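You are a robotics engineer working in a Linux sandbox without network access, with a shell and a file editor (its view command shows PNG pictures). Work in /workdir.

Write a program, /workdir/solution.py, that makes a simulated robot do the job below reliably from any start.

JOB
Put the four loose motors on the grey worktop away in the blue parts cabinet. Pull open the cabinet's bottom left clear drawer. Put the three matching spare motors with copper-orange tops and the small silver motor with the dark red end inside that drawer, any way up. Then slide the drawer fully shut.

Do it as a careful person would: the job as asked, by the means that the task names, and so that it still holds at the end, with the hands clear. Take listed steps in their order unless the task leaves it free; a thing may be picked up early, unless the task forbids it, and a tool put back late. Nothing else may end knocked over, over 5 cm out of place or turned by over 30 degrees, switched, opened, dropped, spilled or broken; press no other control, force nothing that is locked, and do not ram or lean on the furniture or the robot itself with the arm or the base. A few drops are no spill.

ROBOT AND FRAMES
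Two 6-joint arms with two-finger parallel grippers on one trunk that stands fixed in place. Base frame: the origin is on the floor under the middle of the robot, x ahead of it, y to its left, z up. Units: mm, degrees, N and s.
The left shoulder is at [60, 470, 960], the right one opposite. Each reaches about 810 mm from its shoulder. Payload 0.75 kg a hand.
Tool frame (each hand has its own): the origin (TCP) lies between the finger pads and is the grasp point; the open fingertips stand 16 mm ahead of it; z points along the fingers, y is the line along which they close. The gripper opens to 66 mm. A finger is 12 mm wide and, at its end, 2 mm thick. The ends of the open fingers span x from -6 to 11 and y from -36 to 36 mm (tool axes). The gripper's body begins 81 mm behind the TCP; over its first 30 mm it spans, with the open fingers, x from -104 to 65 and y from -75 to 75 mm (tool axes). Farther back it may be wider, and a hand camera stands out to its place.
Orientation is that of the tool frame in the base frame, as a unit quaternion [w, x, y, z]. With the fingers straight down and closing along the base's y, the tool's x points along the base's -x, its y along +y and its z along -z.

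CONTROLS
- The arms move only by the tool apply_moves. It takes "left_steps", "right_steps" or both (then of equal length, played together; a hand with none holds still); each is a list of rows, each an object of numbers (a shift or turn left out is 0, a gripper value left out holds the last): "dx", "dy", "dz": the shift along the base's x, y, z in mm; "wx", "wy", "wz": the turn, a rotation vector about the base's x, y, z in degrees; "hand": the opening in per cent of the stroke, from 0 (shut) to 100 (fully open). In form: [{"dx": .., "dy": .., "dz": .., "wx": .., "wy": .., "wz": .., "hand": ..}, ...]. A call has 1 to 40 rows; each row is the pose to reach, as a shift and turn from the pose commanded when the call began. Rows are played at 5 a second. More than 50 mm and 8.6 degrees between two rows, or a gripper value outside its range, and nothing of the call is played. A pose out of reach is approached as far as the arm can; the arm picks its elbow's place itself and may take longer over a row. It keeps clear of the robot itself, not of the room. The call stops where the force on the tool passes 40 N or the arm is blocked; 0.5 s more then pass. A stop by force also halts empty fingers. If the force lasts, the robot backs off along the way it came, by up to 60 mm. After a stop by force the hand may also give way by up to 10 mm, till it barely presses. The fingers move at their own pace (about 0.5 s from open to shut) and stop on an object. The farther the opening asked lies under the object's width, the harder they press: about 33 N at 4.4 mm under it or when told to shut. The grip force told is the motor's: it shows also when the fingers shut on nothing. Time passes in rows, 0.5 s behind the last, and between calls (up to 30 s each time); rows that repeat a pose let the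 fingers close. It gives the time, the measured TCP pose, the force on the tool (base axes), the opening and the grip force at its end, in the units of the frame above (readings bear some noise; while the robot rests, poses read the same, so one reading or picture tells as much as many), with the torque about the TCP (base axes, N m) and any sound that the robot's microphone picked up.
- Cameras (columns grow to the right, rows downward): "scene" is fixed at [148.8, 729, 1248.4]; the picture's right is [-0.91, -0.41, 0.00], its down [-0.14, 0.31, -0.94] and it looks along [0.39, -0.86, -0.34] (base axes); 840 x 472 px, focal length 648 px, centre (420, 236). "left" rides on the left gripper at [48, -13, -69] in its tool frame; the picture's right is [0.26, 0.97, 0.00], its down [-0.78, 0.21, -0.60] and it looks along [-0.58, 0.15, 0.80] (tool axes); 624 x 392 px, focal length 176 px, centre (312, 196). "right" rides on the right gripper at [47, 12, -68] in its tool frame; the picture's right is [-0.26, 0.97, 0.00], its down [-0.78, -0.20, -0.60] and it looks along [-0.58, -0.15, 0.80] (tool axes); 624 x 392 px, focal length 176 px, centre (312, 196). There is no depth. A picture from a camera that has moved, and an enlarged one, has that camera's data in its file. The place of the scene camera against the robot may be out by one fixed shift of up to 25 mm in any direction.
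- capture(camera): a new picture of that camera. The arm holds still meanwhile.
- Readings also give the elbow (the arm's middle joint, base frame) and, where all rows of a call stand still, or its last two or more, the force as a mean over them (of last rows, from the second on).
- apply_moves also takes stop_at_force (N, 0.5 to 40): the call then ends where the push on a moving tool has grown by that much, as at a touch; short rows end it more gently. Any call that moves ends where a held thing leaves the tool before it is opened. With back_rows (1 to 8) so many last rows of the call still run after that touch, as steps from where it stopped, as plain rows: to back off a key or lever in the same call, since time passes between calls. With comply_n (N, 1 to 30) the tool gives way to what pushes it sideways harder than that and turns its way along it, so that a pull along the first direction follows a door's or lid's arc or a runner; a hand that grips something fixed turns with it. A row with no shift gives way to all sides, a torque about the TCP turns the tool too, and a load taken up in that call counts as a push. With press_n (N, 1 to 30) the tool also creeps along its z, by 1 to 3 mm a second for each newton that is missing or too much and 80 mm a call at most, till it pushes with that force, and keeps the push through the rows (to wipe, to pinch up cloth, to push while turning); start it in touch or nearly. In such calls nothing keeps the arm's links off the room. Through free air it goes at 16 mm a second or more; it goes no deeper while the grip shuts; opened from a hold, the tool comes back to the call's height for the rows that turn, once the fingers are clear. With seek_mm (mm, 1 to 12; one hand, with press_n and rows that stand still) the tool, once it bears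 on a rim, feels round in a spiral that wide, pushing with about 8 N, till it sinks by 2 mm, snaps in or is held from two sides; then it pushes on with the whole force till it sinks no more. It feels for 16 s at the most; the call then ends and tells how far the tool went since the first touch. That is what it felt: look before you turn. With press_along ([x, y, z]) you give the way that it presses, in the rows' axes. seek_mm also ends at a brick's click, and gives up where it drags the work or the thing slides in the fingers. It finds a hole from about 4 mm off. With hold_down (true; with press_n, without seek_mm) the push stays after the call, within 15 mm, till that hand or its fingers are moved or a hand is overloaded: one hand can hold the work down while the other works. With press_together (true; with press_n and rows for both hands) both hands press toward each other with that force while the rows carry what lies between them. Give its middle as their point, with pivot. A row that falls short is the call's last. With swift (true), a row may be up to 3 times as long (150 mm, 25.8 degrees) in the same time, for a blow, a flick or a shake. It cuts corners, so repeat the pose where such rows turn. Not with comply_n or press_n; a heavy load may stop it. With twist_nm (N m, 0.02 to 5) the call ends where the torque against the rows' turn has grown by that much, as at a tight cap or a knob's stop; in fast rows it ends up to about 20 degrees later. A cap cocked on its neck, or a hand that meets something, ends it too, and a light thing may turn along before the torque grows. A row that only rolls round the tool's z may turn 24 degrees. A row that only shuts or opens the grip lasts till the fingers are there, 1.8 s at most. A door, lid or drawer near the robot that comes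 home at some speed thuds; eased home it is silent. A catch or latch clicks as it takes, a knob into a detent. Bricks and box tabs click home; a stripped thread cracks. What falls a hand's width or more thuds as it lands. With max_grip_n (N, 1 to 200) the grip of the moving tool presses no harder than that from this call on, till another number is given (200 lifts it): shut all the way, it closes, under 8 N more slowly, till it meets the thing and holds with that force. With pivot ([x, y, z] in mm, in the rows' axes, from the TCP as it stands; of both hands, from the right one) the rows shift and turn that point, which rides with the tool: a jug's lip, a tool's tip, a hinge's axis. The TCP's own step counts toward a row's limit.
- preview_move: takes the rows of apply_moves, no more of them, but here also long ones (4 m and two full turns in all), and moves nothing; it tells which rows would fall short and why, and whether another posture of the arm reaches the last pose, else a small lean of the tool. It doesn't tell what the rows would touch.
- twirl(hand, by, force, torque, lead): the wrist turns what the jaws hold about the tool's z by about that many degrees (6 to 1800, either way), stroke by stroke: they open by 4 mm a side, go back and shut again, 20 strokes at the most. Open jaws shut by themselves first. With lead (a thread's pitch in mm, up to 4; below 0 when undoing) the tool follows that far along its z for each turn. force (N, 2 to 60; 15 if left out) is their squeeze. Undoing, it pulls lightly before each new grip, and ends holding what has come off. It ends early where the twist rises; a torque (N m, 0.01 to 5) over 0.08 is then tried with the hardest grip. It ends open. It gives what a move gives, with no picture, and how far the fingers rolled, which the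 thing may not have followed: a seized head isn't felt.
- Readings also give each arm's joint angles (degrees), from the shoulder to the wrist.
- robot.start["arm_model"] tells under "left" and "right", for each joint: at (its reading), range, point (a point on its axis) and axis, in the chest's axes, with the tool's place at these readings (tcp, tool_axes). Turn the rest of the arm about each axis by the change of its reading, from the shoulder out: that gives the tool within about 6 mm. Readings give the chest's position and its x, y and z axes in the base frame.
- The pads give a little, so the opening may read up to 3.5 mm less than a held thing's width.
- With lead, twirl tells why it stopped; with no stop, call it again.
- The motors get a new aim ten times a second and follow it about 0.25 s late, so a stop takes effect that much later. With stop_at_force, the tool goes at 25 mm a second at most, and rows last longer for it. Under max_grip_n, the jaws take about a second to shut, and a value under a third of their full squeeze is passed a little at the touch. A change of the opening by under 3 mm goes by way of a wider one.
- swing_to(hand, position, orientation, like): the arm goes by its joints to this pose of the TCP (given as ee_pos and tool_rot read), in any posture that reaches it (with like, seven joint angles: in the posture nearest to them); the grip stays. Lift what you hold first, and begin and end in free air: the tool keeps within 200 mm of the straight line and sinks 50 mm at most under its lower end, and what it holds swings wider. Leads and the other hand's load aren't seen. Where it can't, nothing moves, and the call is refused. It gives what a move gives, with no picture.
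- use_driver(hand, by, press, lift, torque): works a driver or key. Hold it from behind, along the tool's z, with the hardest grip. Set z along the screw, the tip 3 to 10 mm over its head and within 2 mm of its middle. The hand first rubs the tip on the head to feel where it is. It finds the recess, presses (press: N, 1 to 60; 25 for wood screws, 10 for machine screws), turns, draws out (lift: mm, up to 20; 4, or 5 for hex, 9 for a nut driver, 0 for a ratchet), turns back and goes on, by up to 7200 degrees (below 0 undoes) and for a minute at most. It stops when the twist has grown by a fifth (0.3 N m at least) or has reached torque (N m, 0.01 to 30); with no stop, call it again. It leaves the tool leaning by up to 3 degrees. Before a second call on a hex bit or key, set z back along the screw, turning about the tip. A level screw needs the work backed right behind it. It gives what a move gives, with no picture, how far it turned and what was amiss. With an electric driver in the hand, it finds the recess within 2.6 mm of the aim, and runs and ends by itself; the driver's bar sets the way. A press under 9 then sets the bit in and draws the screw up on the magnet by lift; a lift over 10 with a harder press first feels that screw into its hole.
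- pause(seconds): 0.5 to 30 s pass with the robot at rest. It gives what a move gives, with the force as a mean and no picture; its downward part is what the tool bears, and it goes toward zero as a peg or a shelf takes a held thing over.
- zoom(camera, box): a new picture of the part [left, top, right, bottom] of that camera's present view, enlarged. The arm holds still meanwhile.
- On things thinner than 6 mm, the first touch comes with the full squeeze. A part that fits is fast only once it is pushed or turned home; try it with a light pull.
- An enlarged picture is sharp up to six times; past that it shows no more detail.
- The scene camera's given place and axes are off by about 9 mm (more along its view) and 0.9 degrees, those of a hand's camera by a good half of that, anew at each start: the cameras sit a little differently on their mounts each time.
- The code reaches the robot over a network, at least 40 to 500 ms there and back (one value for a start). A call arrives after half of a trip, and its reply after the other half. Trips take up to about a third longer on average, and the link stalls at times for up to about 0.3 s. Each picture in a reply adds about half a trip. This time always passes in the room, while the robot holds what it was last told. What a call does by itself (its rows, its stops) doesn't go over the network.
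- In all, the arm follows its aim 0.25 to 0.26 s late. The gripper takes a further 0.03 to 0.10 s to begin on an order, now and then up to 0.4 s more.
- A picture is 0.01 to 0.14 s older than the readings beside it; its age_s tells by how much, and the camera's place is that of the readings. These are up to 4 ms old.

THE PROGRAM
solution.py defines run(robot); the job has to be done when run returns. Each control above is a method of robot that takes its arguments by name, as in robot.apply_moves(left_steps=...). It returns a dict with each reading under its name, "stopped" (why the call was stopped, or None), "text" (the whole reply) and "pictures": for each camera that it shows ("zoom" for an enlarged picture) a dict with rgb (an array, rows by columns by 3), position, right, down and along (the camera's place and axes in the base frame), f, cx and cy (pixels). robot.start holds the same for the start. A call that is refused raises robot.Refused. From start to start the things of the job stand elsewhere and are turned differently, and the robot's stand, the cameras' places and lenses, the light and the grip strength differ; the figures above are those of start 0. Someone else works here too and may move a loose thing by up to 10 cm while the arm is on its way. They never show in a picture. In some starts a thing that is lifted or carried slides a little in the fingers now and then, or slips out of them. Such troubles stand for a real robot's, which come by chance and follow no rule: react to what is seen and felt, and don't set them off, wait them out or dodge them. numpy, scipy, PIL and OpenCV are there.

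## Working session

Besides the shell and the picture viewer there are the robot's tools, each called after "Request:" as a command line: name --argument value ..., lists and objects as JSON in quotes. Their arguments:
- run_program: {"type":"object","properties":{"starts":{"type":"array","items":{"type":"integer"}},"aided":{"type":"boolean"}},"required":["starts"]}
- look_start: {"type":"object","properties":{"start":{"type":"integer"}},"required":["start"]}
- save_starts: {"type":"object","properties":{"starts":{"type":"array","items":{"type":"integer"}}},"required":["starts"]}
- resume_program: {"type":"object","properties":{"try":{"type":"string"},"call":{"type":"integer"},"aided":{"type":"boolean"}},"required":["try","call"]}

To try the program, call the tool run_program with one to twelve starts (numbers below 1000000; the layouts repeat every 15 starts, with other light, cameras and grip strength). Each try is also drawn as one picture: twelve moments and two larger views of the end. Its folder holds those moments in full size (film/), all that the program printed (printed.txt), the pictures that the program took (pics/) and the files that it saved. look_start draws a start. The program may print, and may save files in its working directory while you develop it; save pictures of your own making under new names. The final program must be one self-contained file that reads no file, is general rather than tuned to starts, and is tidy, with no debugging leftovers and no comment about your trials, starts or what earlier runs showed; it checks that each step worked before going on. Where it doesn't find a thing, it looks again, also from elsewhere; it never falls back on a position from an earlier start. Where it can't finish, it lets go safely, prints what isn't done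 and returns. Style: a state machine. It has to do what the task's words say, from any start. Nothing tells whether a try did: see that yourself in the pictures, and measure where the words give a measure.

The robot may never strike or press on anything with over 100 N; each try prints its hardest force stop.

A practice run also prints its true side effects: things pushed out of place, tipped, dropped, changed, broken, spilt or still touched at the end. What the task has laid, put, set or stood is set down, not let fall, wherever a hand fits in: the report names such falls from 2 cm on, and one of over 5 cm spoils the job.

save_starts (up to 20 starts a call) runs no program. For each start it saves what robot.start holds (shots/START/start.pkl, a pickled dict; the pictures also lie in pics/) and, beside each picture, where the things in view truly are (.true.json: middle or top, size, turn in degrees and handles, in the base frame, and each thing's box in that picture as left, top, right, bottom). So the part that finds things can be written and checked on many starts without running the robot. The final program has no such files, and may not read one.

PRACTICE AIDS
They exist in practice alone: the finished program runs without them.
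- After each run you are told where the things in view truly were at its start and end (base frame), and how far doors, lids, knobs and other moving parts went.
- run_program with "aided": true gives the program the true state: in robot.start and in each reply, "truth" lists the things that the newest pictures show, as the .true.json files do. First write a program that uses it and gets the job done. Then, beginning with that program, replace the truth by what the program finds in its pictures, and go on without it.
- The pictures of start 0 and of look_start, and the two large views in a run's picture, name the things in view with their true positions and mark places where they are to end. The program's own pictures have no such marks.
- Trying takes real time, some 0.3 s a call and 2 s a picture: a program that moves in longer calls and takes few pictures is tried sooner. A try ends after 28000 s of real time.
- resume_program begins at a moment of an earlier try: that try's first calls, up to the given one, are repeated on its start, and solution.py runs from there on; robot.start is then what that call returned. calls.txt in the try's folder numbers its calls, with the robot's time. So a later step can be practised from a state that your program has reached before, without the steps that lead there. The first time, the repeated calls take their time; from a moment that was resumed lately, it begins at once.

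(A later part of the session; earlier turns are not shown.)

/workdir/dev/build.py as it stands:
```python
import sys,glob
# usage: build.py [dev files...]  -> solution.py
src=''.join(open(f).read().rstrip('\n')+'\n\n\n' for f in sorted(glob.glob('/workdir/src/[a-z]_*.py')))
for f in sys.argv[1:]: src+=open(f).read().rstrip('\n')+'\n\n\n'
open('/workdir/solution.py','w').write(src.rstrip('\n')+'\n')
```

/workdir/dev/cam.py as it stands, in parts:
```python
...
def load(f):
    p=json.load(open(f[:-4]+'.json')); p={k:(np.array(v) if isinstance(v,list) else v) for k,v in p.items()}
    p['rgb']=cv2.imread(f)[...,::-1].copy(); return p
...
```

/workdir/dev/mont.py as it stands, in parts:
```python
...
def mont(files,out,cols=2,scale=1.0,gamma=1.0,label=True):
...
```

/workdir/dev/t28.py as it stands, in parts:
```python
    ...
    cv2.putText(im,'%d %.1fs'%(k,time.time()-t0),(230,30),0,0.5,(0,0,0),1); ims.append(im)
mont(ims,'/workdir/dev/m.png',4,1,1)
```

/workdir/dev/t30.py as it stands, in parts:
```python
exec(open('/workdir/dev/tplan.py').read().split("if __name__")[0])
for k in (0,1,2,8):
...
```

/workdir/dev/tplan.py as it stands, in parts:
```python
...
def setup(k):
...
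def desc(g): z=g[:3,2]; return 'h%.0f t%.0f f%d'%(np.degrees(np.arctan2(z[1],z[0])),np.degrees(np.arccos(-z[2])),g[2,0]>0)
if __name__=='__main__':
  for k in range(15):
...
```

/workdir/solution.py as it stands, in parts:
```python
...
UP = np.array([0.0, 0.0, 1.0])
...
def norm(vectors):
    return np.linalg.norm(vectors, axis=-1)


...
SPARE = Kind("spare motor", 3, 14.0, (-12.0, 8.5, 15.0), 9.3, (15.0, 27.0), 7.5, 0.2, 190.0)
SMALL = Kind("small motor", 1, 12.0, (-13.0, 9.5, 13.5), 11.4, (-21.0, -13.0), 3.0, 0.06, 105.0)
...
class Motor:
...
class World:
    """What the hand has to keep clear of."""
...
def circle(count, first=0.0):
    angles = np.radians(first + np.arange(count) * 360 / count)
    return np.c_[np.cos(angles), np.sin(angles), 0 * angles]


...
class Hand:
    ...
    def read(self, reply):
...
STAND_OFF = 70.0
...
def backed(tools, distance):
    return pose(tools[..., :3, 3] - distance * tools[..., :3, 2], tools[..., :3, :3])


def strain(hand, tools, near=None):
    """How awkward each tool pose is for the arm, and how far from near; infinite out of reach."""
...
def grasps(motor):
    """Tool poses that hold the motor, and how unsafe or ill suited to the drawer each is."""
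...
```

Request:
run_program --starts '[61,76,47,53,39]'

```text
start 61: the program ran to its end; ended at 345 s after 195 calls; force stops 0; side effects: none; picture: runs/017_start61/film.png
truly, at the start (base frame, mm): bottom left parts cabinet drawer middle [765.0, 155.0, 820.0], slid to 0.0 (shut 0.0, open 125.0); spare motor middle [393.0, 158.0, 799.0], turned 116.0 degrees; bottom left parts cabinet drawer inside top [767.0, 155.0, 792.0], turned -90.0 degrees; spare motor middle [414.0, -3.0, 799.0], turned -68.0 degrees; spare motor middle [466.0, 24.0, 799.0], turned 107.0 degrees; small brushed motor middle [501.0, -35.0, 792.0], turned -90.0 degrees; pen pot middle [470.0, -170.0, 829.0], turned -90.0 degrees; kitchen scale tare button middle [318.0, 364.0, 769.0], slid to -0.0 (shut 0.0, open 2.0); pencil middle [548.0, -60.0, 784.0], turned -78.0 degrees; kitchen scale middle [400.0, 425.0, 759.0], turned -86.0 degrees
truly, at the end (base frame, mm): bottom left parts cabinet drawer middle [765.0, 155.0, 820.0], slid to -0.0 (shut 0.0, open 125.0); spare motor middle [767.0, 154.0, 812.0], turned 129.0 degrees; spare motor middle [822.0, 154.0, 812.0], turned -49.0 degrees; spare motor middle [794.0, 153.0, 812.0], turned 124.0 degrees; small brushed motor middle [715.0, 156.0, 806.0], turned -72.0 degrees; pencil middle [548.0, -60.0, 784.0], turned -78.0 degrees; top left parts cabinet drawer middle [765.0, 155.0, 1015.0], slid to 0.0 (shut 0.0, open 125.0); top second parts cabinet drawer middle [765.0, 58.0, 1015.0], slid to 0.0 (shut 0.0, open 125.0); middle left parts cabinet drawer middle [765.0, 155.0, 917.0], slid to 0.0 (shut 0.0, open 125.0); middle second parts cabinet drawer middle [765.0, 58.0, 917.0], slid to 0.0 (shut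 0.0, open 125.0); pen pot middle [470.0, -170.0, 829.0], turned -90.0 degrees; top third parts cabinet drawer middle [765.0, -39.0, 1015.0], slid to 0.0 (shut 0.0, open 125.0); middle third parts cabinet drawer middle [765.0, -39.0, 917.0], slid to 0.0 (shut 0.0, open 125.0); small servo middle [747.0, 56.0, 806.0], turned -80.0 degrees; bottom second parts cabinet drawer middle [765.0, 58.0, 820.0], slid to 0.0 (shut 0.0, open 125.0); top drawer middle [561.0, 10.0, 668.0], slid to 0.0 (shut 0.0, open 365.0)
truly, parts that move: bottom left parts cabinet drawer slides from 0 (shut) to 125 (open) mm: 0 at the start, 0 to 124.8 on the way, -0 at the end; kitchen scale tare button slides from 0 (shut) to 2 (open) mm: -0 at the start, -0 to -0 on the way, -0 at the end; top left parts cabinet drawer slides from 0 (shut) to 125 (open) mm: 0 at the start, 0 to 0 on the way, 0 at the end; top second parts cabinet drawer slides from 0 (shut) to 125 (open) mm: 0 at the start, 0 to 0 on the way, 0 at the end; middle left parts cabinet drawer slides from 0 (shut) to 125 (open) mm: 0 at the start, 0 to 0 on the way, 0 at the end; middle second parts cabinet drawer slides from 0 (shut) to 125 (open) mm: 0 at the start, 0 to 0 on the way, 0 at the end; top third parts cabinet drawer slides from 0 (shut) to 125 (open) mm: 0 at the start, 0 to 0 on the way, 0 at the end; middle third parts cabinet drawer slides from 0 (shut) to 125 (open) mm: 0 at the start, 0 to 0 on the way, 0 at the end
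Done: four motors in the drawer, the drawer shut.

start 76: the program ran to its end; ended at 395 s after 236 calls; force stops 0; side effects: none; picture: runs/017_start76/film.png
truly, at the start (base frame, mm): bottom left parts cabinet drawer middle [765.0, 155.0, 820.0], slid to 0.0 (shut 0.0, open 125.0); spare motor middle [393.0, 158.0, 799.0], turned 116.0 degrees; bottom left parts cabinet drawer inside top [767.0, 155.0, 792.0], turned -90.0 degrees; spare motor middle [414.0, -3.0, 799.0], turned -68.0 degrees; spare motor middle [466.0, 24.0, 799.0], turned 107.0 degrees; small brushed motor middle [501.0, -35.0, 792.0], turned -90.0 degrees; kitchen scale tare button middle [318.0, 364.0, 769.0], slid to -0.0 (shut 0.0, open 2.0); pen pot middle [470.0, -170.0, 829.0], turned -90.0 degrees; kitchen scale middle [400.0, 425.0, 759.0], turned -86.0 degrees; pencil middle [548.0, -60.0, 784.0], turned -78.0 degrees; top left parts cabinet drawer middle [765.0, 155.0, 1015.0], slid to 0.0 (shut 0.0, open 125.0); steel parts dish middle [595.0, 450.0, 767.0], turned -90.0 degrees; middle left parts cabinet drawer middle [765.0, 155.0, 917.0], slid to 0.0 (shut 0.0, open 125.0)
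truly, at the end (base frame, mm): bottom left parts cabinet drawer middle [765.0, 155.0, 820.0], slid to -0.0 (shut 0.0, open 125.0); spare motor middle [813.0, 157.0, 812.0], turned 130.0 degrees; bottom left parts cabinet drawer inside top [767.0, 155.0, 792.0], turned -90.0 degrees; spare motor middle [721.0, 173.0, 806.0], turned 154.0 degrees; spare motor middle [786.0, 156.0, 812.0], turned -135.0 degrees; small brushed motor middle [759.0, 156.0, 803.0], turned -91.0 degrees; pencil middle [548.0, -60.0, 784.0], turned -78.0 degrees; top left parts cabinet drawer middle [765.0, 155.0, 1015.0], slid to 0.0 (shut 0.0, open 125.0); top second parts cabinet drawer middle [765.0, 58.0, 1015.0], slid to 0.0 (shut 0.0, open 125.0); middle left parts cabinet drawer middle [765.0, 155.0, 917.0], slid to 0.0 (shut 0.0, open 125.0); middle second parts cabinet drawer middle [765.0, 58.0, 917.0], slid to 0.0 (shut 0.0, open 125.0); pen pot middle [470.0, -170.0, 829.0], turned -90.0 degrees; top third parts cabinet drawer middle [765.0, -39.0, 1015.0], slid to 0.0 (shut 0.0, open 125.0); kitchen scale tare button middle [318.0, 364.0, 769.0], slid to -0.0 (shut 0.0, open 2.0); middle third parts cabinet drawer middle [765.0, -39.0, 917.0], slid to 0.0 (shut 0.0, open 125.0); small servo middle [747.0, 56.0, 806.0], turned -80.0 degrees
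truly, parts that move: bottom left parts cabinet drawer slides from 0 (shut) to 125 (open) mm: 0 at the start, 0 to 124.8 on the way, -0 at the end; kitchen scale tare button slides from 0 (shut) to 2 (open) mm: -0 at the start, -0 to -0 on the way, -0 at the end; top left parts cabinet drawer slides from 0 (shut) to 125 (open) mm: 0 at the start, 0 to 0 on the way, 0 at the end; middle left parts cabinet drawer slides from 0 (shut) to 125 (open) mm: 0 at the start, 0 to 0 on the way, 0 at the end; top second parts cabinet drawer slides from 0 (shut) to 125 (open) mm: 0 at the start, 0 to 0 on the way, 0 at the end; middle second parts cabinet drawer slides from 0 (shut) to 125 (open) mm: 0 at the start, 0 to 0 on the way, 0 at the end; top third parts cabinet drawer slides from 0 (shut) to 125 (open) mm: 0 at the start, 0 to 0 on the way, 0 at the end; middle third parts cabinet drawer slides from 0 (shut) to 125 (open) mm: 0 at the start, 0 to 0 on the way, 0 at the end
Trouble in pick_up: the motor slipped out of the fingers
Done: four motors in the drawer, the drawer shut.

start 47: the program ran to its end; ended at 322 s after 209 calls; force stops 0; side effects: none; picture: runs/017_start47/film.png
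truly, at the start (base frame, mm): bottom left parts cabinet drawer middle [715.0, 105.0, 820.0], slid to 0.0 (shut 0.0, open 125.0); spare motor middle [396.0, 129.0, 799.0], turned -4.0 degrees; spare motor middle [408.0, 32.0, 799.0], turned 179.0 degrees; spare motor middle [485.0, 141.0, 799.0], turned 145.0 degrees; small brushed motor middle [486.0, 71.0, 792.0], turned -174.0 degrees; bench brush middle [250.0, 540.0, 764.0], turned -80.0 degrees; kitchen scale tare button middle [268.0, 314.0, 769.0], slid to -0.0 (shut 0.0, open 2.0); sprung minus contact middle [368.0, 499.0, 776.0], slid to -0.0 (shut 0.0, open 5.0); kitchen scale middle [350.0, 375.0, 759.0], turned -86.0 degrees; battery tin middle [49.0, 609.0, 774.0], turned -90.0 degrees; test button middle [413.0, 493.0, 771.0], slid to -0.0 (shut 0.0, open 3.0); cell tester middle [400.0, 520.0, 765.0], turned -99.0 degrees; battery pack middle [395.0, 620.0, 764.0], turned 13.0 degrees; aa battery middle [494.0, 500.0, 757.0], turned -70.0 degrees; pen pot middle [420.0, -220.0, 829.0], turned -90.0 degrees; battery pack middle [425.0, 680.0, 764.0], turned -4.0 degrees
truly, at the end (base frame, mm): bottom left parts cabinet drawer middle [715.0, 105.0, 820.0], slid to -0.0 (shut 0.0, open 125.0); spare motor middle [713.0, 106.0, 812.0], turned 9.0 degrees; bottom left parts cabinet drawer inside top [716.0, 105.0, 792.0], turned -90.0 degrees; spare motor middle [767.0, 102.0, 812.0], turned -171.0 degrees; spare motor middle [740.0, 104.0, 812.0], turned 159.0 degrees; small brushed motor middle [684.0, 104.0, 803.0], turned -90.0 degrees; pencil middle [550.0, 36.0, 784.0], turned -78.0 degrees; pen pot middle [420.0, -220.0, 829.0], turned -90.0 degrees; top left parts cabinet drawer middle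 [715.0, 105.0, 1015.0], slid to 0.0 (shut 0.0, open 125.0); top second parts cabinet drawer middle [715.0, 8.0, 1015.0], slid to 0.0 (shut 0.0, open 125.0); middle left parts cabinet drawer middle [715.0, 105.0, 917.0], slid to 0.0 (shut 0.0, open 125.0); middle second parts cabinet drawer middle [715.0, 8.0, 917.0], slid to 0.0 (shut 0.0, open 125.0); top third parts cabinet drawer middle [715.0, -89.0, 1015.0], slid to 0.0 (shut 0.0, open 125.0); kitchen scale tare button middle [268.0, 314.0, 769.0], slid to -0.0 (shut 0.0, open 2.0); middle third parts cabinet drawer middle [715.0, -89.0, 917.0], slid to 0.0 (shut 0.0, open 125.0); small servo middle [697.0, 6.0, 806.0], turned -80.0 degrees
truly, parts that move: bottom left parts cabinet drawer slides from 0 (shut) to 125 (open) mm: 0 at the start, 0 to 124.8 on the way, -0 at the end; kitchen scale tare button slides from 0 (shut) to 2 (open) mm: -0 at the start, -0 to -0 on the way, -0 at the end; sprung minus contact slides from 0 (shut) to 5 (open) mm: -0 at the start, -0 to -0 on the way, -0 at the end; test button slides from 0 (shut) to 3 (open) mm: -0 at the start, -0 to -0 on the way, -0 at the end; middle left parts cabinet drawer slides from 0 (shut) to 125 (open) mm: 0 at the start, 0 to 0 on the way, 0 at the end; middle second parts cabinet drawer slides from 0 (shut) to 125 (open) mm: 0 at the start, 0 to 0 on the way, 0 at the end; middle third parts cabinet drawer slides from 0 (shut) to 125 (open) mm: 0 at the start, 0 to 0 on the way, 0 at the end; top left parts cabinet drawer slides from 0 (shut) to 125 (open) mm: 0 at the start, 0 to 0 on the way, 0 at the end
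Done: four motors in the drawer, the drawer shut.

start 53: the program ran to its end; ended at 334 s after 198 calls; force stops 0; side effects: none; picture: runs/017_start53/film.png
truly, at the start (base frame, mm): bottom left parts cabinet drawer middle [765.0, 255.0, 820.0], slid to 0.0 (shut 0.0, open 125.0); spare motor middle [474.0, 276.0, 799.0], turned -105.0 degrees; spare motor middle [397.0, -33.0, 799.0], turned -4.0 degrees; spare motor middle [492.0, 129.0, 799.0], turned 171.0 degrees; small brushed motor middle [478.0, 56.0, 792.0], turned 4.0 degrees; pen pot middle [470.0, -70.0, 829.0], turned -90.0 degrees; kitchen scale tare button middle [318.0, 464.0, 769.0], slid to -0.0 (shut 0.0, open 2.0); pencil middle [553.0, 40.0, 784.0], turned -78.0 degrees; kitchen scale middle [400.0, 525.0, 759.0], turned -86.0 degrees; top left parts cabinet drawer middle [765.0, 255.0, 1015.0], slid to 0.0 (shut 0.0, open 125.0); top second parts cabinet drawer middle [765.0, 158.0, 1015.0], slid to 0.0 (shut 0.0, open 125.0)
truly, at the end (base frame, mm): bottom left parts cabinet drawer middle [765.0, 255.0, 820.0], slid to -0.0 (shut 0.0, open 125.0); spare motor middle [728.0, 255.0, 812.0], turned -19.0 degrees; spare motor middle [793.0, 255.0, 812.0], turned 15.0 degrees; spare motor middle [820.0, 257.0, 812.0], turned -170.0 degrees; small brushed motor middle [766.0, 257.0, 803.0], turned 90.0 degrees; pencil middle [553.0, 40.0, 784.0], turned -78.0 degrees; top left parts cabinet drawer middle [765.0, 255.0, 1015.0], slid to 0.0 (shut 0.0, open 125.0); top second parts cabinet drawer middle [765.0, 158.0, 1015.0], slid to 0.0 (shut 0.0, open 125.0); middle left parts cabinet drawer middle [765.0, 255.0, 917.0], slid to 0.0 (shut 0.0, open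 125.0); middle second parts cabinet drawer middle [765.0, 158.0, 917.0], slid to 0.0 (shut 0.0, open 125.0); pen pot middle [470.0, -70.0, 829.0], turned -90.0 degrees; top third parts cabinet drawer middle [765.0, 61.0, 1015.0], slid to 0.0 (shut 0.0, open 125.0); middle third parts cabinet drawer middle [765.0, 61.0, 917.0], slid to 0.0 (shut 0.0, open 125.0); small servo middle [747.0, 156.0, 806.0], turned -80.0 degrees; bottom second parts cabinet drawer middle [765.0, 158.0, 820.0], slid to 0.0 (shut 0.0, open 125.0); top drawer middle [561.0, 110.0, 668.0], slid to 0.0 (shut 0.0, open 365.0)
truly, parts that move: bottom left parts cabinet drawer slides from 0 (shut) to 125 (open) mm: 0 at the start, 0 to 124.8 on the way, -0 at the end; kitchen scale tare button slides from 0 (shut) to 2 (open) mm: -0 at the start, -0 to -0 on the way, -0 at the end; top left parts cabinet drawer slides from 0 (shut) to 125 (open) mm: 0 at the start, 0 to 0 on the way, 0 at the end; top second parts cabinet drawer slides from 0 (shut) to 125 (open) mm: 0 at the start, 0 to 0 on the way, 0 at the end; top third parts cabinet drawer slides from 0 (shut) to 125 (open) mm: 0 at the start, 0 to 0 on the way, 0 at the end; middle second parts cabinet drawer slides from 0 (shut) to 125 (open) mm: 0 at the start, 0 to 0 on the way, 0 at the end; middle left parts cabinet drawer slides from 0 (shut) to 125 (open) mm: 0 at the start, 0 to 0 on the way, 0 at the end; middle third parts cabinet drawer slides from 0 (shut) to 125 (open) mm: 0 at the start, 0 to 0 on the way, 0 at the end
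Done: four motors in the drawer, the drawer shut.

start 39: the program ran to its end; ended at 414 s after 223 calls; force stops 0; side effects: none; picture: runs/017_start39/film.png
truly, at the start (base frame, mm): bottom left parts cabinet drawer middle [715.0, 205.0, 820.0], slid to 0.0 (shut 0.0, open 125.0); spare motor middle [364.0, 254.0, 799.0], turned -26.0 degrees; spare motor middle [405.0, 106.0, 799.0], turned 22.0 degrees; spare motor middle [492.0, 199.0, 799.0], turned 177.0 degrees; small brushed motor middle [607.0, 84.0, 792.0], turned 40.0 degrees; pen pot middle [420.0, -120.0, 829.0], turned -90.0 degrees; kitchen scale middle [350.0, 475.0, 759.0], turned -86.0 degrees; kitchen scale tare button middle [268.0, 414.0, 769.0], slid to -0.0 (shut 0.0, open 2.0); top left parts cabinet drawer middle [715.0, 205.0, 1015.0], slid to 0.0 (shut 0.0, open 125.0); steel parts dish middle [545.0, 500.0, 767.0], turned -90.0 degrees; pencil middle [550.0, 100.0, 784.0], turned -78.0 degrees; cell tester middle [400.0, 620.0, 765.0], turned -99.0 degrees; aa battery middle [494.0, 600.0, 757.0], turned -70.0 degrees; middle left parts cabinet drawer middle [715.0, 205.0, 917.0], slid to 0.0 (shut 0.0, open 125.0); top third parts cabinet drawer middle [715.0, 11.0, 1015.0], slid to 0.0 (shut 0.0, open 125.0); top right parts cabinet drawer middle [715.0, -86.0, 1015.0], slid to 0.0 (shut 0.0, open 125.0)
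truly, at the end (base frame, mm): bottom left parts cabinet drawer middle [715.0, 205.0, 820.0], slid to -0.0 (shut 0.0, open 125.0); spare motor middle [717.0, 205.0, 812.0], turned -18.0 degrees; bottom left parts cabinet drawer inside top [717.0, 205.0, 792.0], turned -90.0 degrees; spare motor middle [771.0, 205.0, 812.0], turned 43.0 degrees; spare motor middle [744.0, 206.0, 812.0], turned 163.0 degrees; small brushed motor middle [674.0, 205.0, 803.0], turned 89.0 degrees; pencil middle [550.0, 100.0, 784.0], turned -78.0 degrees; top left parts cabinet drawer middle [715.0, 205.0, 1015.0], slid to 0.0 (shut 0.0, open 125.0); top second parts cabinet drawer middle [715.0, 108.0, 1015.0], slid to 0.0 (shut 0.0, open 125.0); middle left parts cabinet drawer middle [715.0, 205.0, 917.0], slid to 0.0 (shut 0.0, open 125.0); middle second parts cabinet drawer middle [715.0, 108.0, 917.0], slid to 0.0 (shut 0.0, open 125.0); pen pot middle [420.0, -120.0, 829.0], turned -90.0 degrees; top third parts cabinet drawer middle [715.0, 11.0, 1015.0], slid to 0.0 (shut 0.0, open 125.0); kitchen scale tare button middle [268.0, 414.0, 769.0], slid to -0.0 (shut 0.0, open 2.0); middle third parts cabinet drawer middle [715.0, 11.0, 917.0], slid to 0.0 (shut 0.0, open 125.0); bottom second parts cabinet drawer middle [715.0, 108.0, 820.0], slid to -0.0 (shut 0.0, open 125.0)
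truly, parts that move: bottom left parts cabinet drawer slides from 0 (shut) to 125 (open) mm: 0 at the start, 0 to 124.8 on the way, -0 at the end; kitchen scale tare button slides from 0 (shut) to 2 (open) mm: -0 at the start, -0 to -0 on the way, -0 at the end; top left parts cabinet drawer slides from 0 (shut) to 125 (open) mm: 0 at the start, 0 to 0 on the way, 0 at the end; middle left parts cabinet drawer slides from 0 (shut) to 125 (open) mm: 0 at the start, 0 to 0 on the way, 0 at the end; top third parts cabinet drawer slides from 0 (shut) to 125 (open) mm: 0 at the start, 0 to 0 on the way, 0 at the end; top right parts cabinet drawer slides from 0 (shut) to 125 (open) mm: 0 at the start, 0 to 0 on the way, 0 at the end; top second parts cabinet drawer slides from 0 (shut) to 125 (open) mm: 0 at the start, 0 to 0 on the way, 0 at the end; middle second parts cabinet drawer slides from 0 (shut) to 125 (open) mm: 0 at the start, 0 to 0 on the way, 0 at the end
Done: four motors in the drawer, the drawer shut.
```

```bash
cd /workdir; cp solution.py dev/sol_017.py; cat > dev/moved.py <<'EOF'
import pickle,numpy as np,sys,os
np.set_printoptions(precision=0,suppress=True)
for d in sys.argv[1:]:
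    if not os.path.exists(d+'/notes.pkl'): continue
    S=[v for i,k,v in pickle.load(open(d+'/notes.pkl','rb')) if k=='state']; n=0
    for j,v in enumerate(S[:-2]):
        n+=v['name']=='approach'
        if v['name']=='approach' and S[j+1]['name'] in('survey','choose'):
            nxt=[w for w in S[j+1:] if w['name']=='choose'][0]
            gone=[m for m in v['motors'] if min([np.linalg.norm(m[1]-b[1]) for b in nxt['motors']]+[99])>8]; new=[m for m in nxt['motors'] if min([np.linalg.norm(m[1]-b[1]) for b in v['motors']]+[99])>8]
            print(d[5:],'L%d'%(int(d.split('start')[1])%15),'approach#%d'%n,S[j+1]['name'],[(m[0][:2],m[1][:2].round().tolist()) for m in gone],'->',[(m[0][:2],m[1][:2].round().tolist()) for m in new])
EOF
python3 dev/moved.py runs/01[2-7]*
cat > dev/t31.py <<'EOF'
exec(open('/workdir/dev/tplan.py').read().split("if __name__")[0])
ims=[]
def px(p): return tuple(np.int32([(103-p[1])*0.9+6,(20-p[0])*0.9+6]).tolist())
for k in eval(sys.argv[1]):
    H,W=setup(k); im=np.full((320,460,3),255,np.uint8); cv2.rectangle(im,px([0,103]),px([-320,-393]),(0,0,0)); W.pot=np.array([-220.,-325,0])
    E=World(pot=W.pot)
    for x in range(-305,-10,30):
        for y in range(-380,100,30):
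            if norm(np.array([x+220,y+325]))<56: continue
            ms=[Motor(SPARE,np.array([x,y,12.]),UP)]+[Motor(SMALL,np.array([x,y,12.]),a) for a in circle(8)[:4]]
            ok=[np.isfinite(grasps(m)[1]+strain(H,grasps(m)[0])+strain(H,backed(grasps(m)[0],STAND_OFF))).any() for m in ms]
            cv2.circle(im,px([x,y]),9,(0,200,0) if ok[0] else (0,0,255),2); cv2.circle(im,px([x,y]),5,(0,int(50*sum(ok[1:])),255-60*sum(map(int,ok[1:]))),-1)
    for m in W.motors: cv2.circle(im,px(m.centre),90,(255,0,0) if m.kind is SMALL else (0,128,255),1); cv2.drawMarker(im,px(m.centre),(0,0,0))
    cv2.putText(im,str(k),(420,16),0,0.6,(0,0,0),2); ims.append(im)
mont(ims,'/workdir/dev/m.png',2,1,1)
EOF
timeout 550 python3 dev/t31.py "[1,2,0,8]"
```

```text
013_start16 L1 approach#6 choose [] -> []
013_start20 L5 approach#5 survey [('sm', [-73.0, 94.0])] -> []
014_start24 L9 approach#3 survey [('sp', [-217.0, -20.0])] -> [('sp', [-273.0, -84.0])]
014_start24 L9 approach#7 survey [('sm', [-67.0, -118.0])] -> []
014_start25 L10 approach#1 survey [('sp', [-173.0, -52.0])] -> [('sp', [-213.0, -18.0])]
014_start29 L14 approach#1 survey [('sp', [-282.0, -210.0])] -> [('sp', [-292.0, -275.0])]
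014_start30 L0 approach#1 survey [('sp', [-154.0, -19.0])] -> [('sp', [-225.0, -63.0])]
016_start34 L4 approach#1 survey [('sp', [-116.0, 14.0])] -> [('sp', [-71.0, -38.0])]
016_start35 L5 approach#4 choose [('sm', [-128.0, -79.0])] -> [('sm', [-149.0, -86.0])]
016_start36 L6 approach#1 survey [('sp', [-182.0, -88.0])] -> [('sp', [-275.0, -92.0])]
016_start46 L1 approach#2 survey [('sp', [-276.0, -158.0])] -> [('sp', [-230.0, -236.0])]
016_start61 L1 approach#2 survey [('sp', [-224.0, -131.0])] -> [('sp', [-194.0, -81.0])]
017_start53 L8 approach#2 survey [('sp', [-216.0, 20.0])] -> [('sp', [-152.0, 49.0])]
```

View /workdir/dev/m.png

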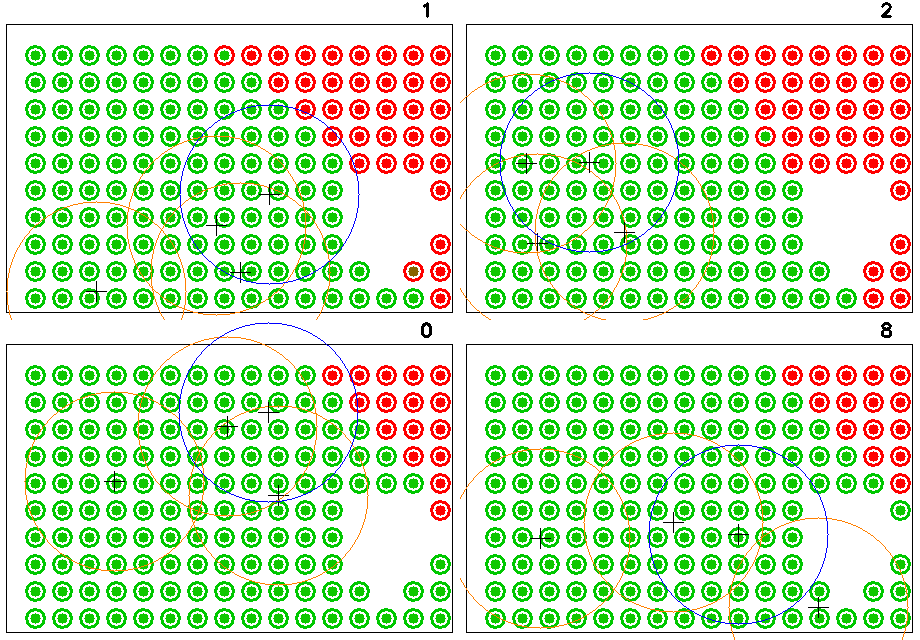

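```bash
cd /workdir && python3 dev/build.py && wc solution.py && sed -n 1,420p solution.py
```

```text
 1689  9794 79895 solution.py
"""Put the four loose motors away in the bottom left drawer of the parts cabinet.

The left hand does the work. It first calibrates its arm and camera on the
labels of the cabinet; from then on everything is in the cabinet frame: the
origin lies on the worktop under the middle of the drawer's front, x points
into the cabinet, y to the left and z up (mm, degrees).
"""
from contextlib import suppress
from dataclasses import dataclass, replace
from functools import cache
from itertools import product

import cv2
import numpy as np
from scipy.optimize import least_squares
from scipy.spatial.transform import Rotation

# The cabinet and its drawers.
PITCH_Y, PITCH_Z = 97.0, 97.33
CABINET_Y, CABINET_TOP, CABINET_DEPTH = (-345.5, 54.5), 300.0, 150.0
LABEL_HALF, LABEL_Z = (25.0, 6.5), 77.0
FRAME_DEPTH = 4.5
TAB_HALF, TAB_LENGTH, TAB_Z = 27.5, 16.0, 57.0
DRAWER_HALF, DRAWER_FLOOR, DRAWER_RIM, DRAWER_INSIDE = 43.5, 12.0, 94.0, (4.0, 149.0)
TRAVEL, SHUT = 125.0, 1.8  # how far the drawer comes out, and up to where it counts as shut

# The worktop in front of the cabinet, and the other things on it.
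WORKTOP_HEIGHT, WORKTOP_X, WORKTOP_Y = 780.0, (-320.0, 0.0), (-393.0, 103.0)
POT_RADIUS, POT_HEIGHT = 40.0, 98.0
PENCIL_RADIUS, PENCIL_BARE = 4.0, 27.0  # the bare length is what lies beyond the paint at either end

STROKE = 66.0
UP = np.array([0.0, 0.0, 1.0])


class Trouble(Exception):
    """A step did not work out; the message says which."""


# ---------------------------------------------------------------- geometry

def turn(rotvec):
    return Rotation.from_rotvec(rotvec, degrees=True).as_matrix()


def rotvec(matrix):
    return Rotation.from_matrix(matrix).as_rotvec(degrees=True)


def pose(position, axes=np.eye(3)):
    """A frame, or a stack of frames, as 4 by 4 matrices."""
    out = np.zeros(np.broadcast_shapes(np.shape(position)[:-1], axes.shape[:-2]) + (4, 4))
    out[..., :3, :3], out[..., :3, 3], out[..., 3, 3] = axes, position, 1
    return out


def moved(frame, shift):
    return pose(frame[:3, 3] + shift, frame[:3, :3])


def apply(frame, points):
    return np.asarray(points, float) @ frame[:3, :3].T + frame[:3, 3]


def aim(heading, tilt, roll=0.0):
    """Tool axes with the fingers leaning by tilt from straight down toward heading."""
    angles = np.stack(np.broadcast_arrays(heading, 180 - np.asarray(tilt), roll), -1)
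    return Rotation.from_euler("ZYZ", angles, degrees=True).as_matrix()


def grid(*ranges):
    """Every combination of the values in the ranges, one to a row."""
    return np.stack(np.meshgrid(*ranges, indexing="ij"), -1).reshape(-1, len(ranges)).astype(float)


def norm(vectors):
    return np.linalg.norm(vectors, axis=-1)


def unit(vectors):
    return vectors / norm(vectors)[..., None]


def angle_about(axis, a, b):
    """The turn about axis that brings direction a closest to b."""
    return np.degrees(np.arctan2(np.cross(a, b) @ axis, (a * b).sum(-1) - (a @ axis) * (b @ axis)))


# ---------------------------------------------------------------- kinematics

class Chain:
    """Forward and inverse kinematics of one arm, in the base frame."""

    JOINTS = [0, 1, 3, 4, 5, 6]
    LINK_MASSES = (0.8, 0.75, 0.9)

    def __init__(self, start, side):
        model = start["arm_model"][side]
        chest = pose(start["chest position"], np.array(start["chest axes"]).T)
        self.zero = np.array(model["at"])[self.JOINTS]
        self.limits = np.array(model["range"])[self.JOINTS]
        self.points = apply(chest, np.array(model["point"])[self.JOINTS])
        self.axes = unit(np.array(model["axis"])[self.JOINTS] @ chest[:3, :3].T)
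        self.tool = chest @ pose(model["tcp"], turn(rotvec(np.array(model["tool_axes"]).T)))

    def unfold(self, q):
        """The tool's pose, and each joint's axis and a point on it."""
        steps = turn(self.axes * (q - self.zero)[:, None])
        frame, axes, points = np.eye(4), [], []
        for step, axis, point in zip(steps, self.axes, self.points):
            axes.append(frame[:3, :3] @ axis)
            points.append(apply(frame, point))
            frame = frame @ pose(point - step @ point, step)
        return frame @ self.tool, np.array(axes), np.array(points)

    def forward(self, q):
        return self.unfold(q)[0]

    def inverse(self, goals):
        """The joint angles that reach each of the goals, elbow up and wrist bent; NaN if none do."""
        axes, (_, shoulder, elbow, _, wrist, _) = self.axes, self.points
        motion = goals.reshape(-1, 4, 4) @ np.linalg.inv(self.tool)
        reach = motion[:, :3, :3] @ wrist + motion[:, :3, 3] - shoulder
        upper, fore = shoulder - elbow, wrist - elbow
        q = np.zeros((len(motion), 6))

        def step(joint):
            return turn(q[:, joint, None] * axes[joint])

        def fold(joint, a, b, cosine):
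            now = angle_about(axes[joint], a, b)
            return np.sign(now) * np.degrees(np.arccos(np.clip(cosine, -1, 1))) - now

        cosine = (upper @ upper + fore @ fore - (reach ** 2).sum(1)) / (2 * norm(upper) * norm(fore))
        q[:, 0] = angle_about(axes[0], wrist - shoulder, reach)
        q[:, 2] = fold(2, upper, fore, cosine)
        q[:, 1] = angle_about(axes[1], step(2) @ fore - upper, np.einsum("nji,nj->ni", step(0), reach))
        rest = (step(0) @ step(1) @ step(2)).transpose(0, 2, 1) @ motion[:, :3, :3]
        q[:, 4] = fold(4, axes[3], axes[5], rest @ axes[5] @ axes[3])
        q[:, 3] = angle_about(axes[3], step(4) @ axes[5], rest @ axes[5])
        q[:, 5] = angle_about(axes[5], axes[4], (step(3) @ step(4)).transpose(0, 2, 1) @ rest @ axes[4])
        q = (q + self.zero + 180) % 360 - 180
        q[(np.abs(cosine) > 1) | ((q < self.limits[:, 0]) | (q > self.limits[:, 1])).any(1)] = np.nan
        return q.reshape(goals.shape[:-2] + (6,))

    def solve(self, goal):
        """The joint angles for one goal, polished against the forward model, or None."""
        q = self.inverse(goal)
        if not np.isnan(q).any():
            q = 2 * q - self.inverse(self.forward(q))
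        return None if np.isnan(q).any() else q

    def gravity(self, q):
        """The torque of the arm's weight on each joint (N m)."""
        tool, axes, points = self.unfold(q)
        centres = (0.35 * points[1] + 0.65 * points[2], 0.4 * points[2] + 0.6 * points[4],
                   apply(tool, [-8, 0, -115]))
        torque = np.zeros(6)
        for centre, mass, joints in zip(centres, self.LINK_MASSES, (2, 3, 6)):
            lever = np.cross(centre - points[:joints], [0, 0, -9.8e-3 * mass])
            torque[:joints] += (lever * axes[:joints]).sum(1)
        return torque


class Calibration:
    """Where the hand truly is in the cabinet frame, fitted to sightings of the labels.

    The unknowns are the joints' offsets and sag, the camera's seat on the hand
    and the cabinet's pose.
    """

    OFFSET, SAG, SEAT_TURN, SEAT_SHIFT, TURN, SHIFT = (
        slice(0, 6), slice(6, 12), slice(12, 15), slice(15, 18), slice(18, 21), slice(21, 24))
    SPREAD = np.array([1.5, 0.7, 0.7, 3, 3, 3, 1e-3, 0.05, 0.08, 0.3, 0.3, 1e-3,
                       0.35, 0.35, 0.35, 3.5, 3.5, 3.5, 0.15, 0.15, 3, 60, 60, 8])

    def __init__(self, chain):
        self.chain = chain
        self.guess = pose([650, 200, WORKTOP_HEIGHT])
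        self.values = np.zeros(len(self.SPREAD))
        self.covariance = np.diag(self.SPREAD ** 2)
        self.sightings = []

    def cabinet(self, values=None):
        """The cabinet frame in the base frame."""
        values = self.values if values is None else values
        return self.guess @ pose(values[self.SHIFT], turn(values[self.TURN]))

    def bend(self, torque, values=None):
        values = self.values if values is None else values
        return values[self.OFFSET] + values[self.SAG] * torque

    def tool(self, q, values=None, torque=None):
        """The true pose of the tool at these joint readings."""
        torque = self.chain.gravity(q) if torque is None else torque
        return np.linalg.inv(self.cabinet(values)) @ self.chain.forward(q + self.bend(torque, values))

    def joints(self, goal):
        """The joint readings that truly bring the tool to goal, or None."""
        q = self.chain.solve(self.cabinet() @ goal)
        return None if q is None else q - self.bend(self.chain.gravity(q))

    def camera(self, shot, values=None):
        """The true pose of the camera that took a shot."""
        values = self.values if values is None else values
        seat = pose(values[self.SEAT_SHIFT], turn(values[self.SEAT_TURN]))
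        return self.tool(shot.q, values, shot.torque) @ shot.seat @ seat

    def misses(self, shot, labels, rays, values=None):
        """How far the rays pass the labels' middles, on the cabinet's front."""
        camera = self.camera(shot, values)
        rays = rays @ camera[:3, :3].T
        return (camera[:3, 3] - rays * (camera[0, 3] / rays[:, :1]) - labels)[:, 1:]

    def add(self, shot, labels, rays):
        """Fit again with one more sighting; what contradicts the rest is dropped."""
        sightings = [old for old in self.sightings if old[0] is not shot] + [(shot, labels, rays)]

        def residuals(scaled):
            parts = []
            for sighting in sightings:
                miss = self.misses(*sighting, scaled * self.SPREAD)
                parts += [(miss - miss.mean(0)).ravel() / 0.2, miss.mean(0) / 0.3]
            data = np.concatenate(parts)
            return np.r_[data / (1 + (data / 3) ** 2) ** 0.25, scaled]

        fit = least_squares(residuals, self.values / self.SPREAD, max_nfev=25, xtol=1e-4, ftol=1e-4)
        values = fit.x * self.SPREAD
        wrong = np.abs(self.misses(shot, labels, rays, values)).max(1) > 2
        if 0 < wrong.mean() < 0.35:
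            return self.add(shot, labels[~wrong], rays[~wrong])
        worst = max(np.median(np.abs(self.misses(*sighting, values)).max(1)) for sighting in sightings)
        if worst > 1.5:
            return False
        self.sightings, self.values = sightings, values
        self.covariance = np.linalg.inv(fit.jac.T @ fit.jac) * np.outer(self.SPREAD, self.SPREAD)
        return True

    def samples(self, count):
        """Other values of the unknowns that the sightings allow."""
        return np.random.default_rng(0).multivariate_normal(self.values, self.covariance, count)

    def doubt(self, q):
        """How far the tool may be from where it is thought to be (mm, one sigma)."""
        places = np.array([self.tool(q, values)[:3, 3] for values in self.samples(40)])
        return float(np.linalg.norm(places.std(0)))


# ---------------------------------------------------------------- the hand's shape (tool frame)

# A finger from its tip up: z, x from, x to, inner and outer face beyond half the opening.
FINGER = np.array([[16.5, -4, 8, 0, 2], [0, -9.5, 11, 2, 9.5], [-28, -22, 18, 5, 23],
                   [-42, -27, 27, 6, 26.5], [-70, -21, 22, 7, 26.5]])
# Rail, motor housing, the two cameras and the wrist: an outline in x and z, and a span of y.
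BODY = (([(-20, -70), (20, -70), (28, -86), (28, -95), (-30, -95), (-30, -86)], (-75, 75)),
        ([(-38, -82), (15, -82), (15, -130), (-38, -130)], (-35, 35)),
        ([(-38, -82), (-104, -93), (-112, -113), (-68, -133), (-38, -110)], (-22, 22)),
        ([(42, -68), (63, -68), (63, -91), (28, -93)], (-24, -2)),
        ([(-25, -130), (25, -130), (25, -220), (-25, -220)], (-30, 30)))


def loft(rings, spacing):
    """Points on the skin that is stretched over a row of outlines."""
    def fill(rows):
        parts = [np.linspace(a, b, 1 + int(np.linalg.norm(b - a, axis=-1).max() / spacing), endpoint=False)
                 for a, b in zip(rows, rows[1:])]
        return np.concatenate(parts + [rows[-1:]])
    return np.concatenate([fill(np.r_[ring, ring[:1]])[:-1] for ring in fill(np.array(rings, float))])


def fingers(width, spacing):
    """Points on each of the two fingers at this opening."""
    finger = loft([[(a, inner, z), (b, inner, z), (b, outer, z), (a, outer, z)]
                   for z, a, b, inner, outer in FINGER], spacing) + [0, width / 2, 0]
    return finger, finger * [1, -1, 1]


@cache
def hand_points(width):
    """Points on the whole hand at this opening (whole mm)."""
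    body = [loft([[(x, y, z) for x, z in outline] for y in span], 10) for outline, span in BODY]
    return np.concatenate([*fingers(width, 5), *body])


# ---------------------------------------------------------------- the things

@dataclass(frozen=True)
class Kind:
    """A type of motor, measured along its axis from the point where it is gripped."""

    name: str
    count: int
    radius: float
    stations: tuple  # the plain end, the start of the coloured part, the coloured end
    end_radius: float
    shaft: tuple
    spot: float  # the breadth over which its colour is gathered in a picture,
    least_density: float  # how much of that has to be coloured,
    least_score: float  # and how well its shape has to fit


SPARE = Kind("spare motor", 3, 14.0, (-12.0, 8.5, 15.0), 9.3, (15.0, 27.0), 7.5, 0.2, 190.0)
SMALL = Kind("small motor", 1, 12.0, (-13.0, 9.5, 13.5), 11.4, (-21.0, -13.0), 3.0, 0.06, 105.0)
KINDS = (SPARE, SMALL)


def on_worktop(points, margin=0.0):
    low, high = np.transpose([WORKTOP_X, WORKTOP_Y])
    return ((low + margin < points[..., :2]) & (points[..., :2] < high - margin)).all(-1)


def cylinder_distance(points, origin, axis, span, radius):
    """The least distance of the points from a cylinder; 0 if one is inside."""
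    offset = points - origin
    along = offset @ axis
    aside = np.sqrt(np.maximum(np.einsum("ni,ni->n", offset, offset) - along ** 2, 0)) - radius
    beyond = np.maximum(span[0] - along, along - span[1])
    return np.sqrt((np.maximum(aside, 0) ** 2 + np.maximum(beyond, 0) ** 2).min())


def box_distance(points, low, high):
    """The least distance of the points from a box; 0 if one is inside."""
    return np.sqrt(sum((values - np.clip(values, a, b)) ** 2 for values, a, b in zip(points.T, low, high)).min())


@dataclass(eq=False)
class Motor:
    kind: Kind
    centre: np.ndarray
    axis: np.ndarray  # toward the coloured end
    score: float = 0.0

    @property
    def lying(self):
        return abs(self.axis[2]) < 0.5

    @property
    def sure(self):
        return self.score > self.kind.least_score

    def seen_from(self, frame):
        """The same motor with its place carried through frame."""
        return replace(self, centre=apply(frame, self.centre), axis=frame[:3, :3] @ self.axis)

    def points(self):
        """Points on its outline."""
        kind, angles = self.kind, np.radians(np.arange(0, 360, 30))[:, None]
        side = unit(np.cross(self.axis, [0.6, 0.8, 0.01] if not self.lying else UP))
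        ring = np.cos(angles) * side + np.sin(angles) * np.cross(self.axis, side)
        rings = zip(kind.stations + kind.shaft, (kind.radius, kind.radius, kind.end_radius, 1, 1))
        return self.centre + np.concatenate([along * self.axis + radius * ring for along, radius in rings])

    def body(self):
        """Points on its outline, without the shaft."""
        return self.points()[:36]

    def overlaps(self, other):
        """Whether the two share their middle or their coloured part, and so are one."""
        tips = [motor.centre + motor.kind.stations[1] * motor.axis for motor in (self, other)]
        return norm(self.centre - other.centre) < 18 or (self.kind is other.kind and norm(tips[0] - tips[1]) < 12)

    def distance(self, points):
        kind = self.kind
        return min(cylinder_distance(points, self.centre, self.axis, kind.stations[::2], kind.radius),
                   cylinder_distance(points, self.centre, self.axis, kind.shaft, 2))


@dataclass
class World:
    """What the hand has to keep clear of."""

    drawer: float = 0.0  # how far it is out
    motors: tuple = ()  # those on the worktop
    pot: np.ndarray = None  # the middle of its foot
    pencil: np.ndarray = None  # its two ends

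    def without(self, motor):
        return replace(self, motors=tuple(other for other in self.motors if other is not motor))

    def cabinet_room(self, points):
        """Distance to the cabinet and the handles of its shut drawers."""
        far = CABINET_Y[0] + TAB_HALF
        boxes = [([0, CABINET_Y[0], 0], [CABINET_DEPTH, CABINET_Y[1], CABINET_TOP])]
        for row, near in enumerate((TAB_HALF - PITCH_Y, TAB_HALF, TAB_HALF)):
            height = TAB_Z + row * PITCH_Z
            boxes.append(([-TAB_LENGTH, far, height - 3], [0, near, height + 3]))
        return min(box_distance(points, *box) for box in boxes)

    def drawer_room(self, points):
        """Distance to the drawer, taken as solid, and its handle."""
        front = -self.drawer
        boxes = (([front, -DRAWER_HALF, 8], [1, DRAWER_HALF, DRAWER_RIM]),
                 ([front - TAB_LENGTH, -TAB_HALF, TAB_Z - 3], [front, TAB_HALF, TAB_Z + 3]))
        return min(box_distance(points, *box) for box in boxes)

    def loose_room(self, points):
        """Distance to the things that stand on the worktop."""
        rooms = [motor.distance(points) for motor in self.motors]
        if self.pot is not None:
            rooms.append(cylinder_distance(points, self.pot, UP, (0, POT_HEIGHT), POT_RADIUS + 4))
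        if self.pencil is not None:
            span = self.pencil[1] - self.pencil[0]
            rooms.append(cylinder_distance(points, self.pencil[0], unit(span), (0, norm(span)), PENCIL_RADIUS) + 2)
        return min(rooms, default=np.inf)

    def room(self, points):
        """Distance to anything but the worktop."""
        low = points[points[:, 2] < max(POT_HEIGHT, points[:, 2].min()) + 20]
        return min(self.cabinet_room(points), self.drawer_room(low), self.loose_room(low))

    def in_drawer(self, points):
        return (points[..., 0] > -self.drawer) & (np.abs(points[..., 1]) < DRAWER_HALF)

    def in_drawer_way(self, motor):
        way = [-TRAVEL - 2, -DRAWER_HALF, 0], [0, DRAWER_HALF, DRAWER_RIM]
        return box_distance(motor.points(), *way) < 6


def number(motors, kind):
    return sum(motor.kind is kind for motor in motors)
```

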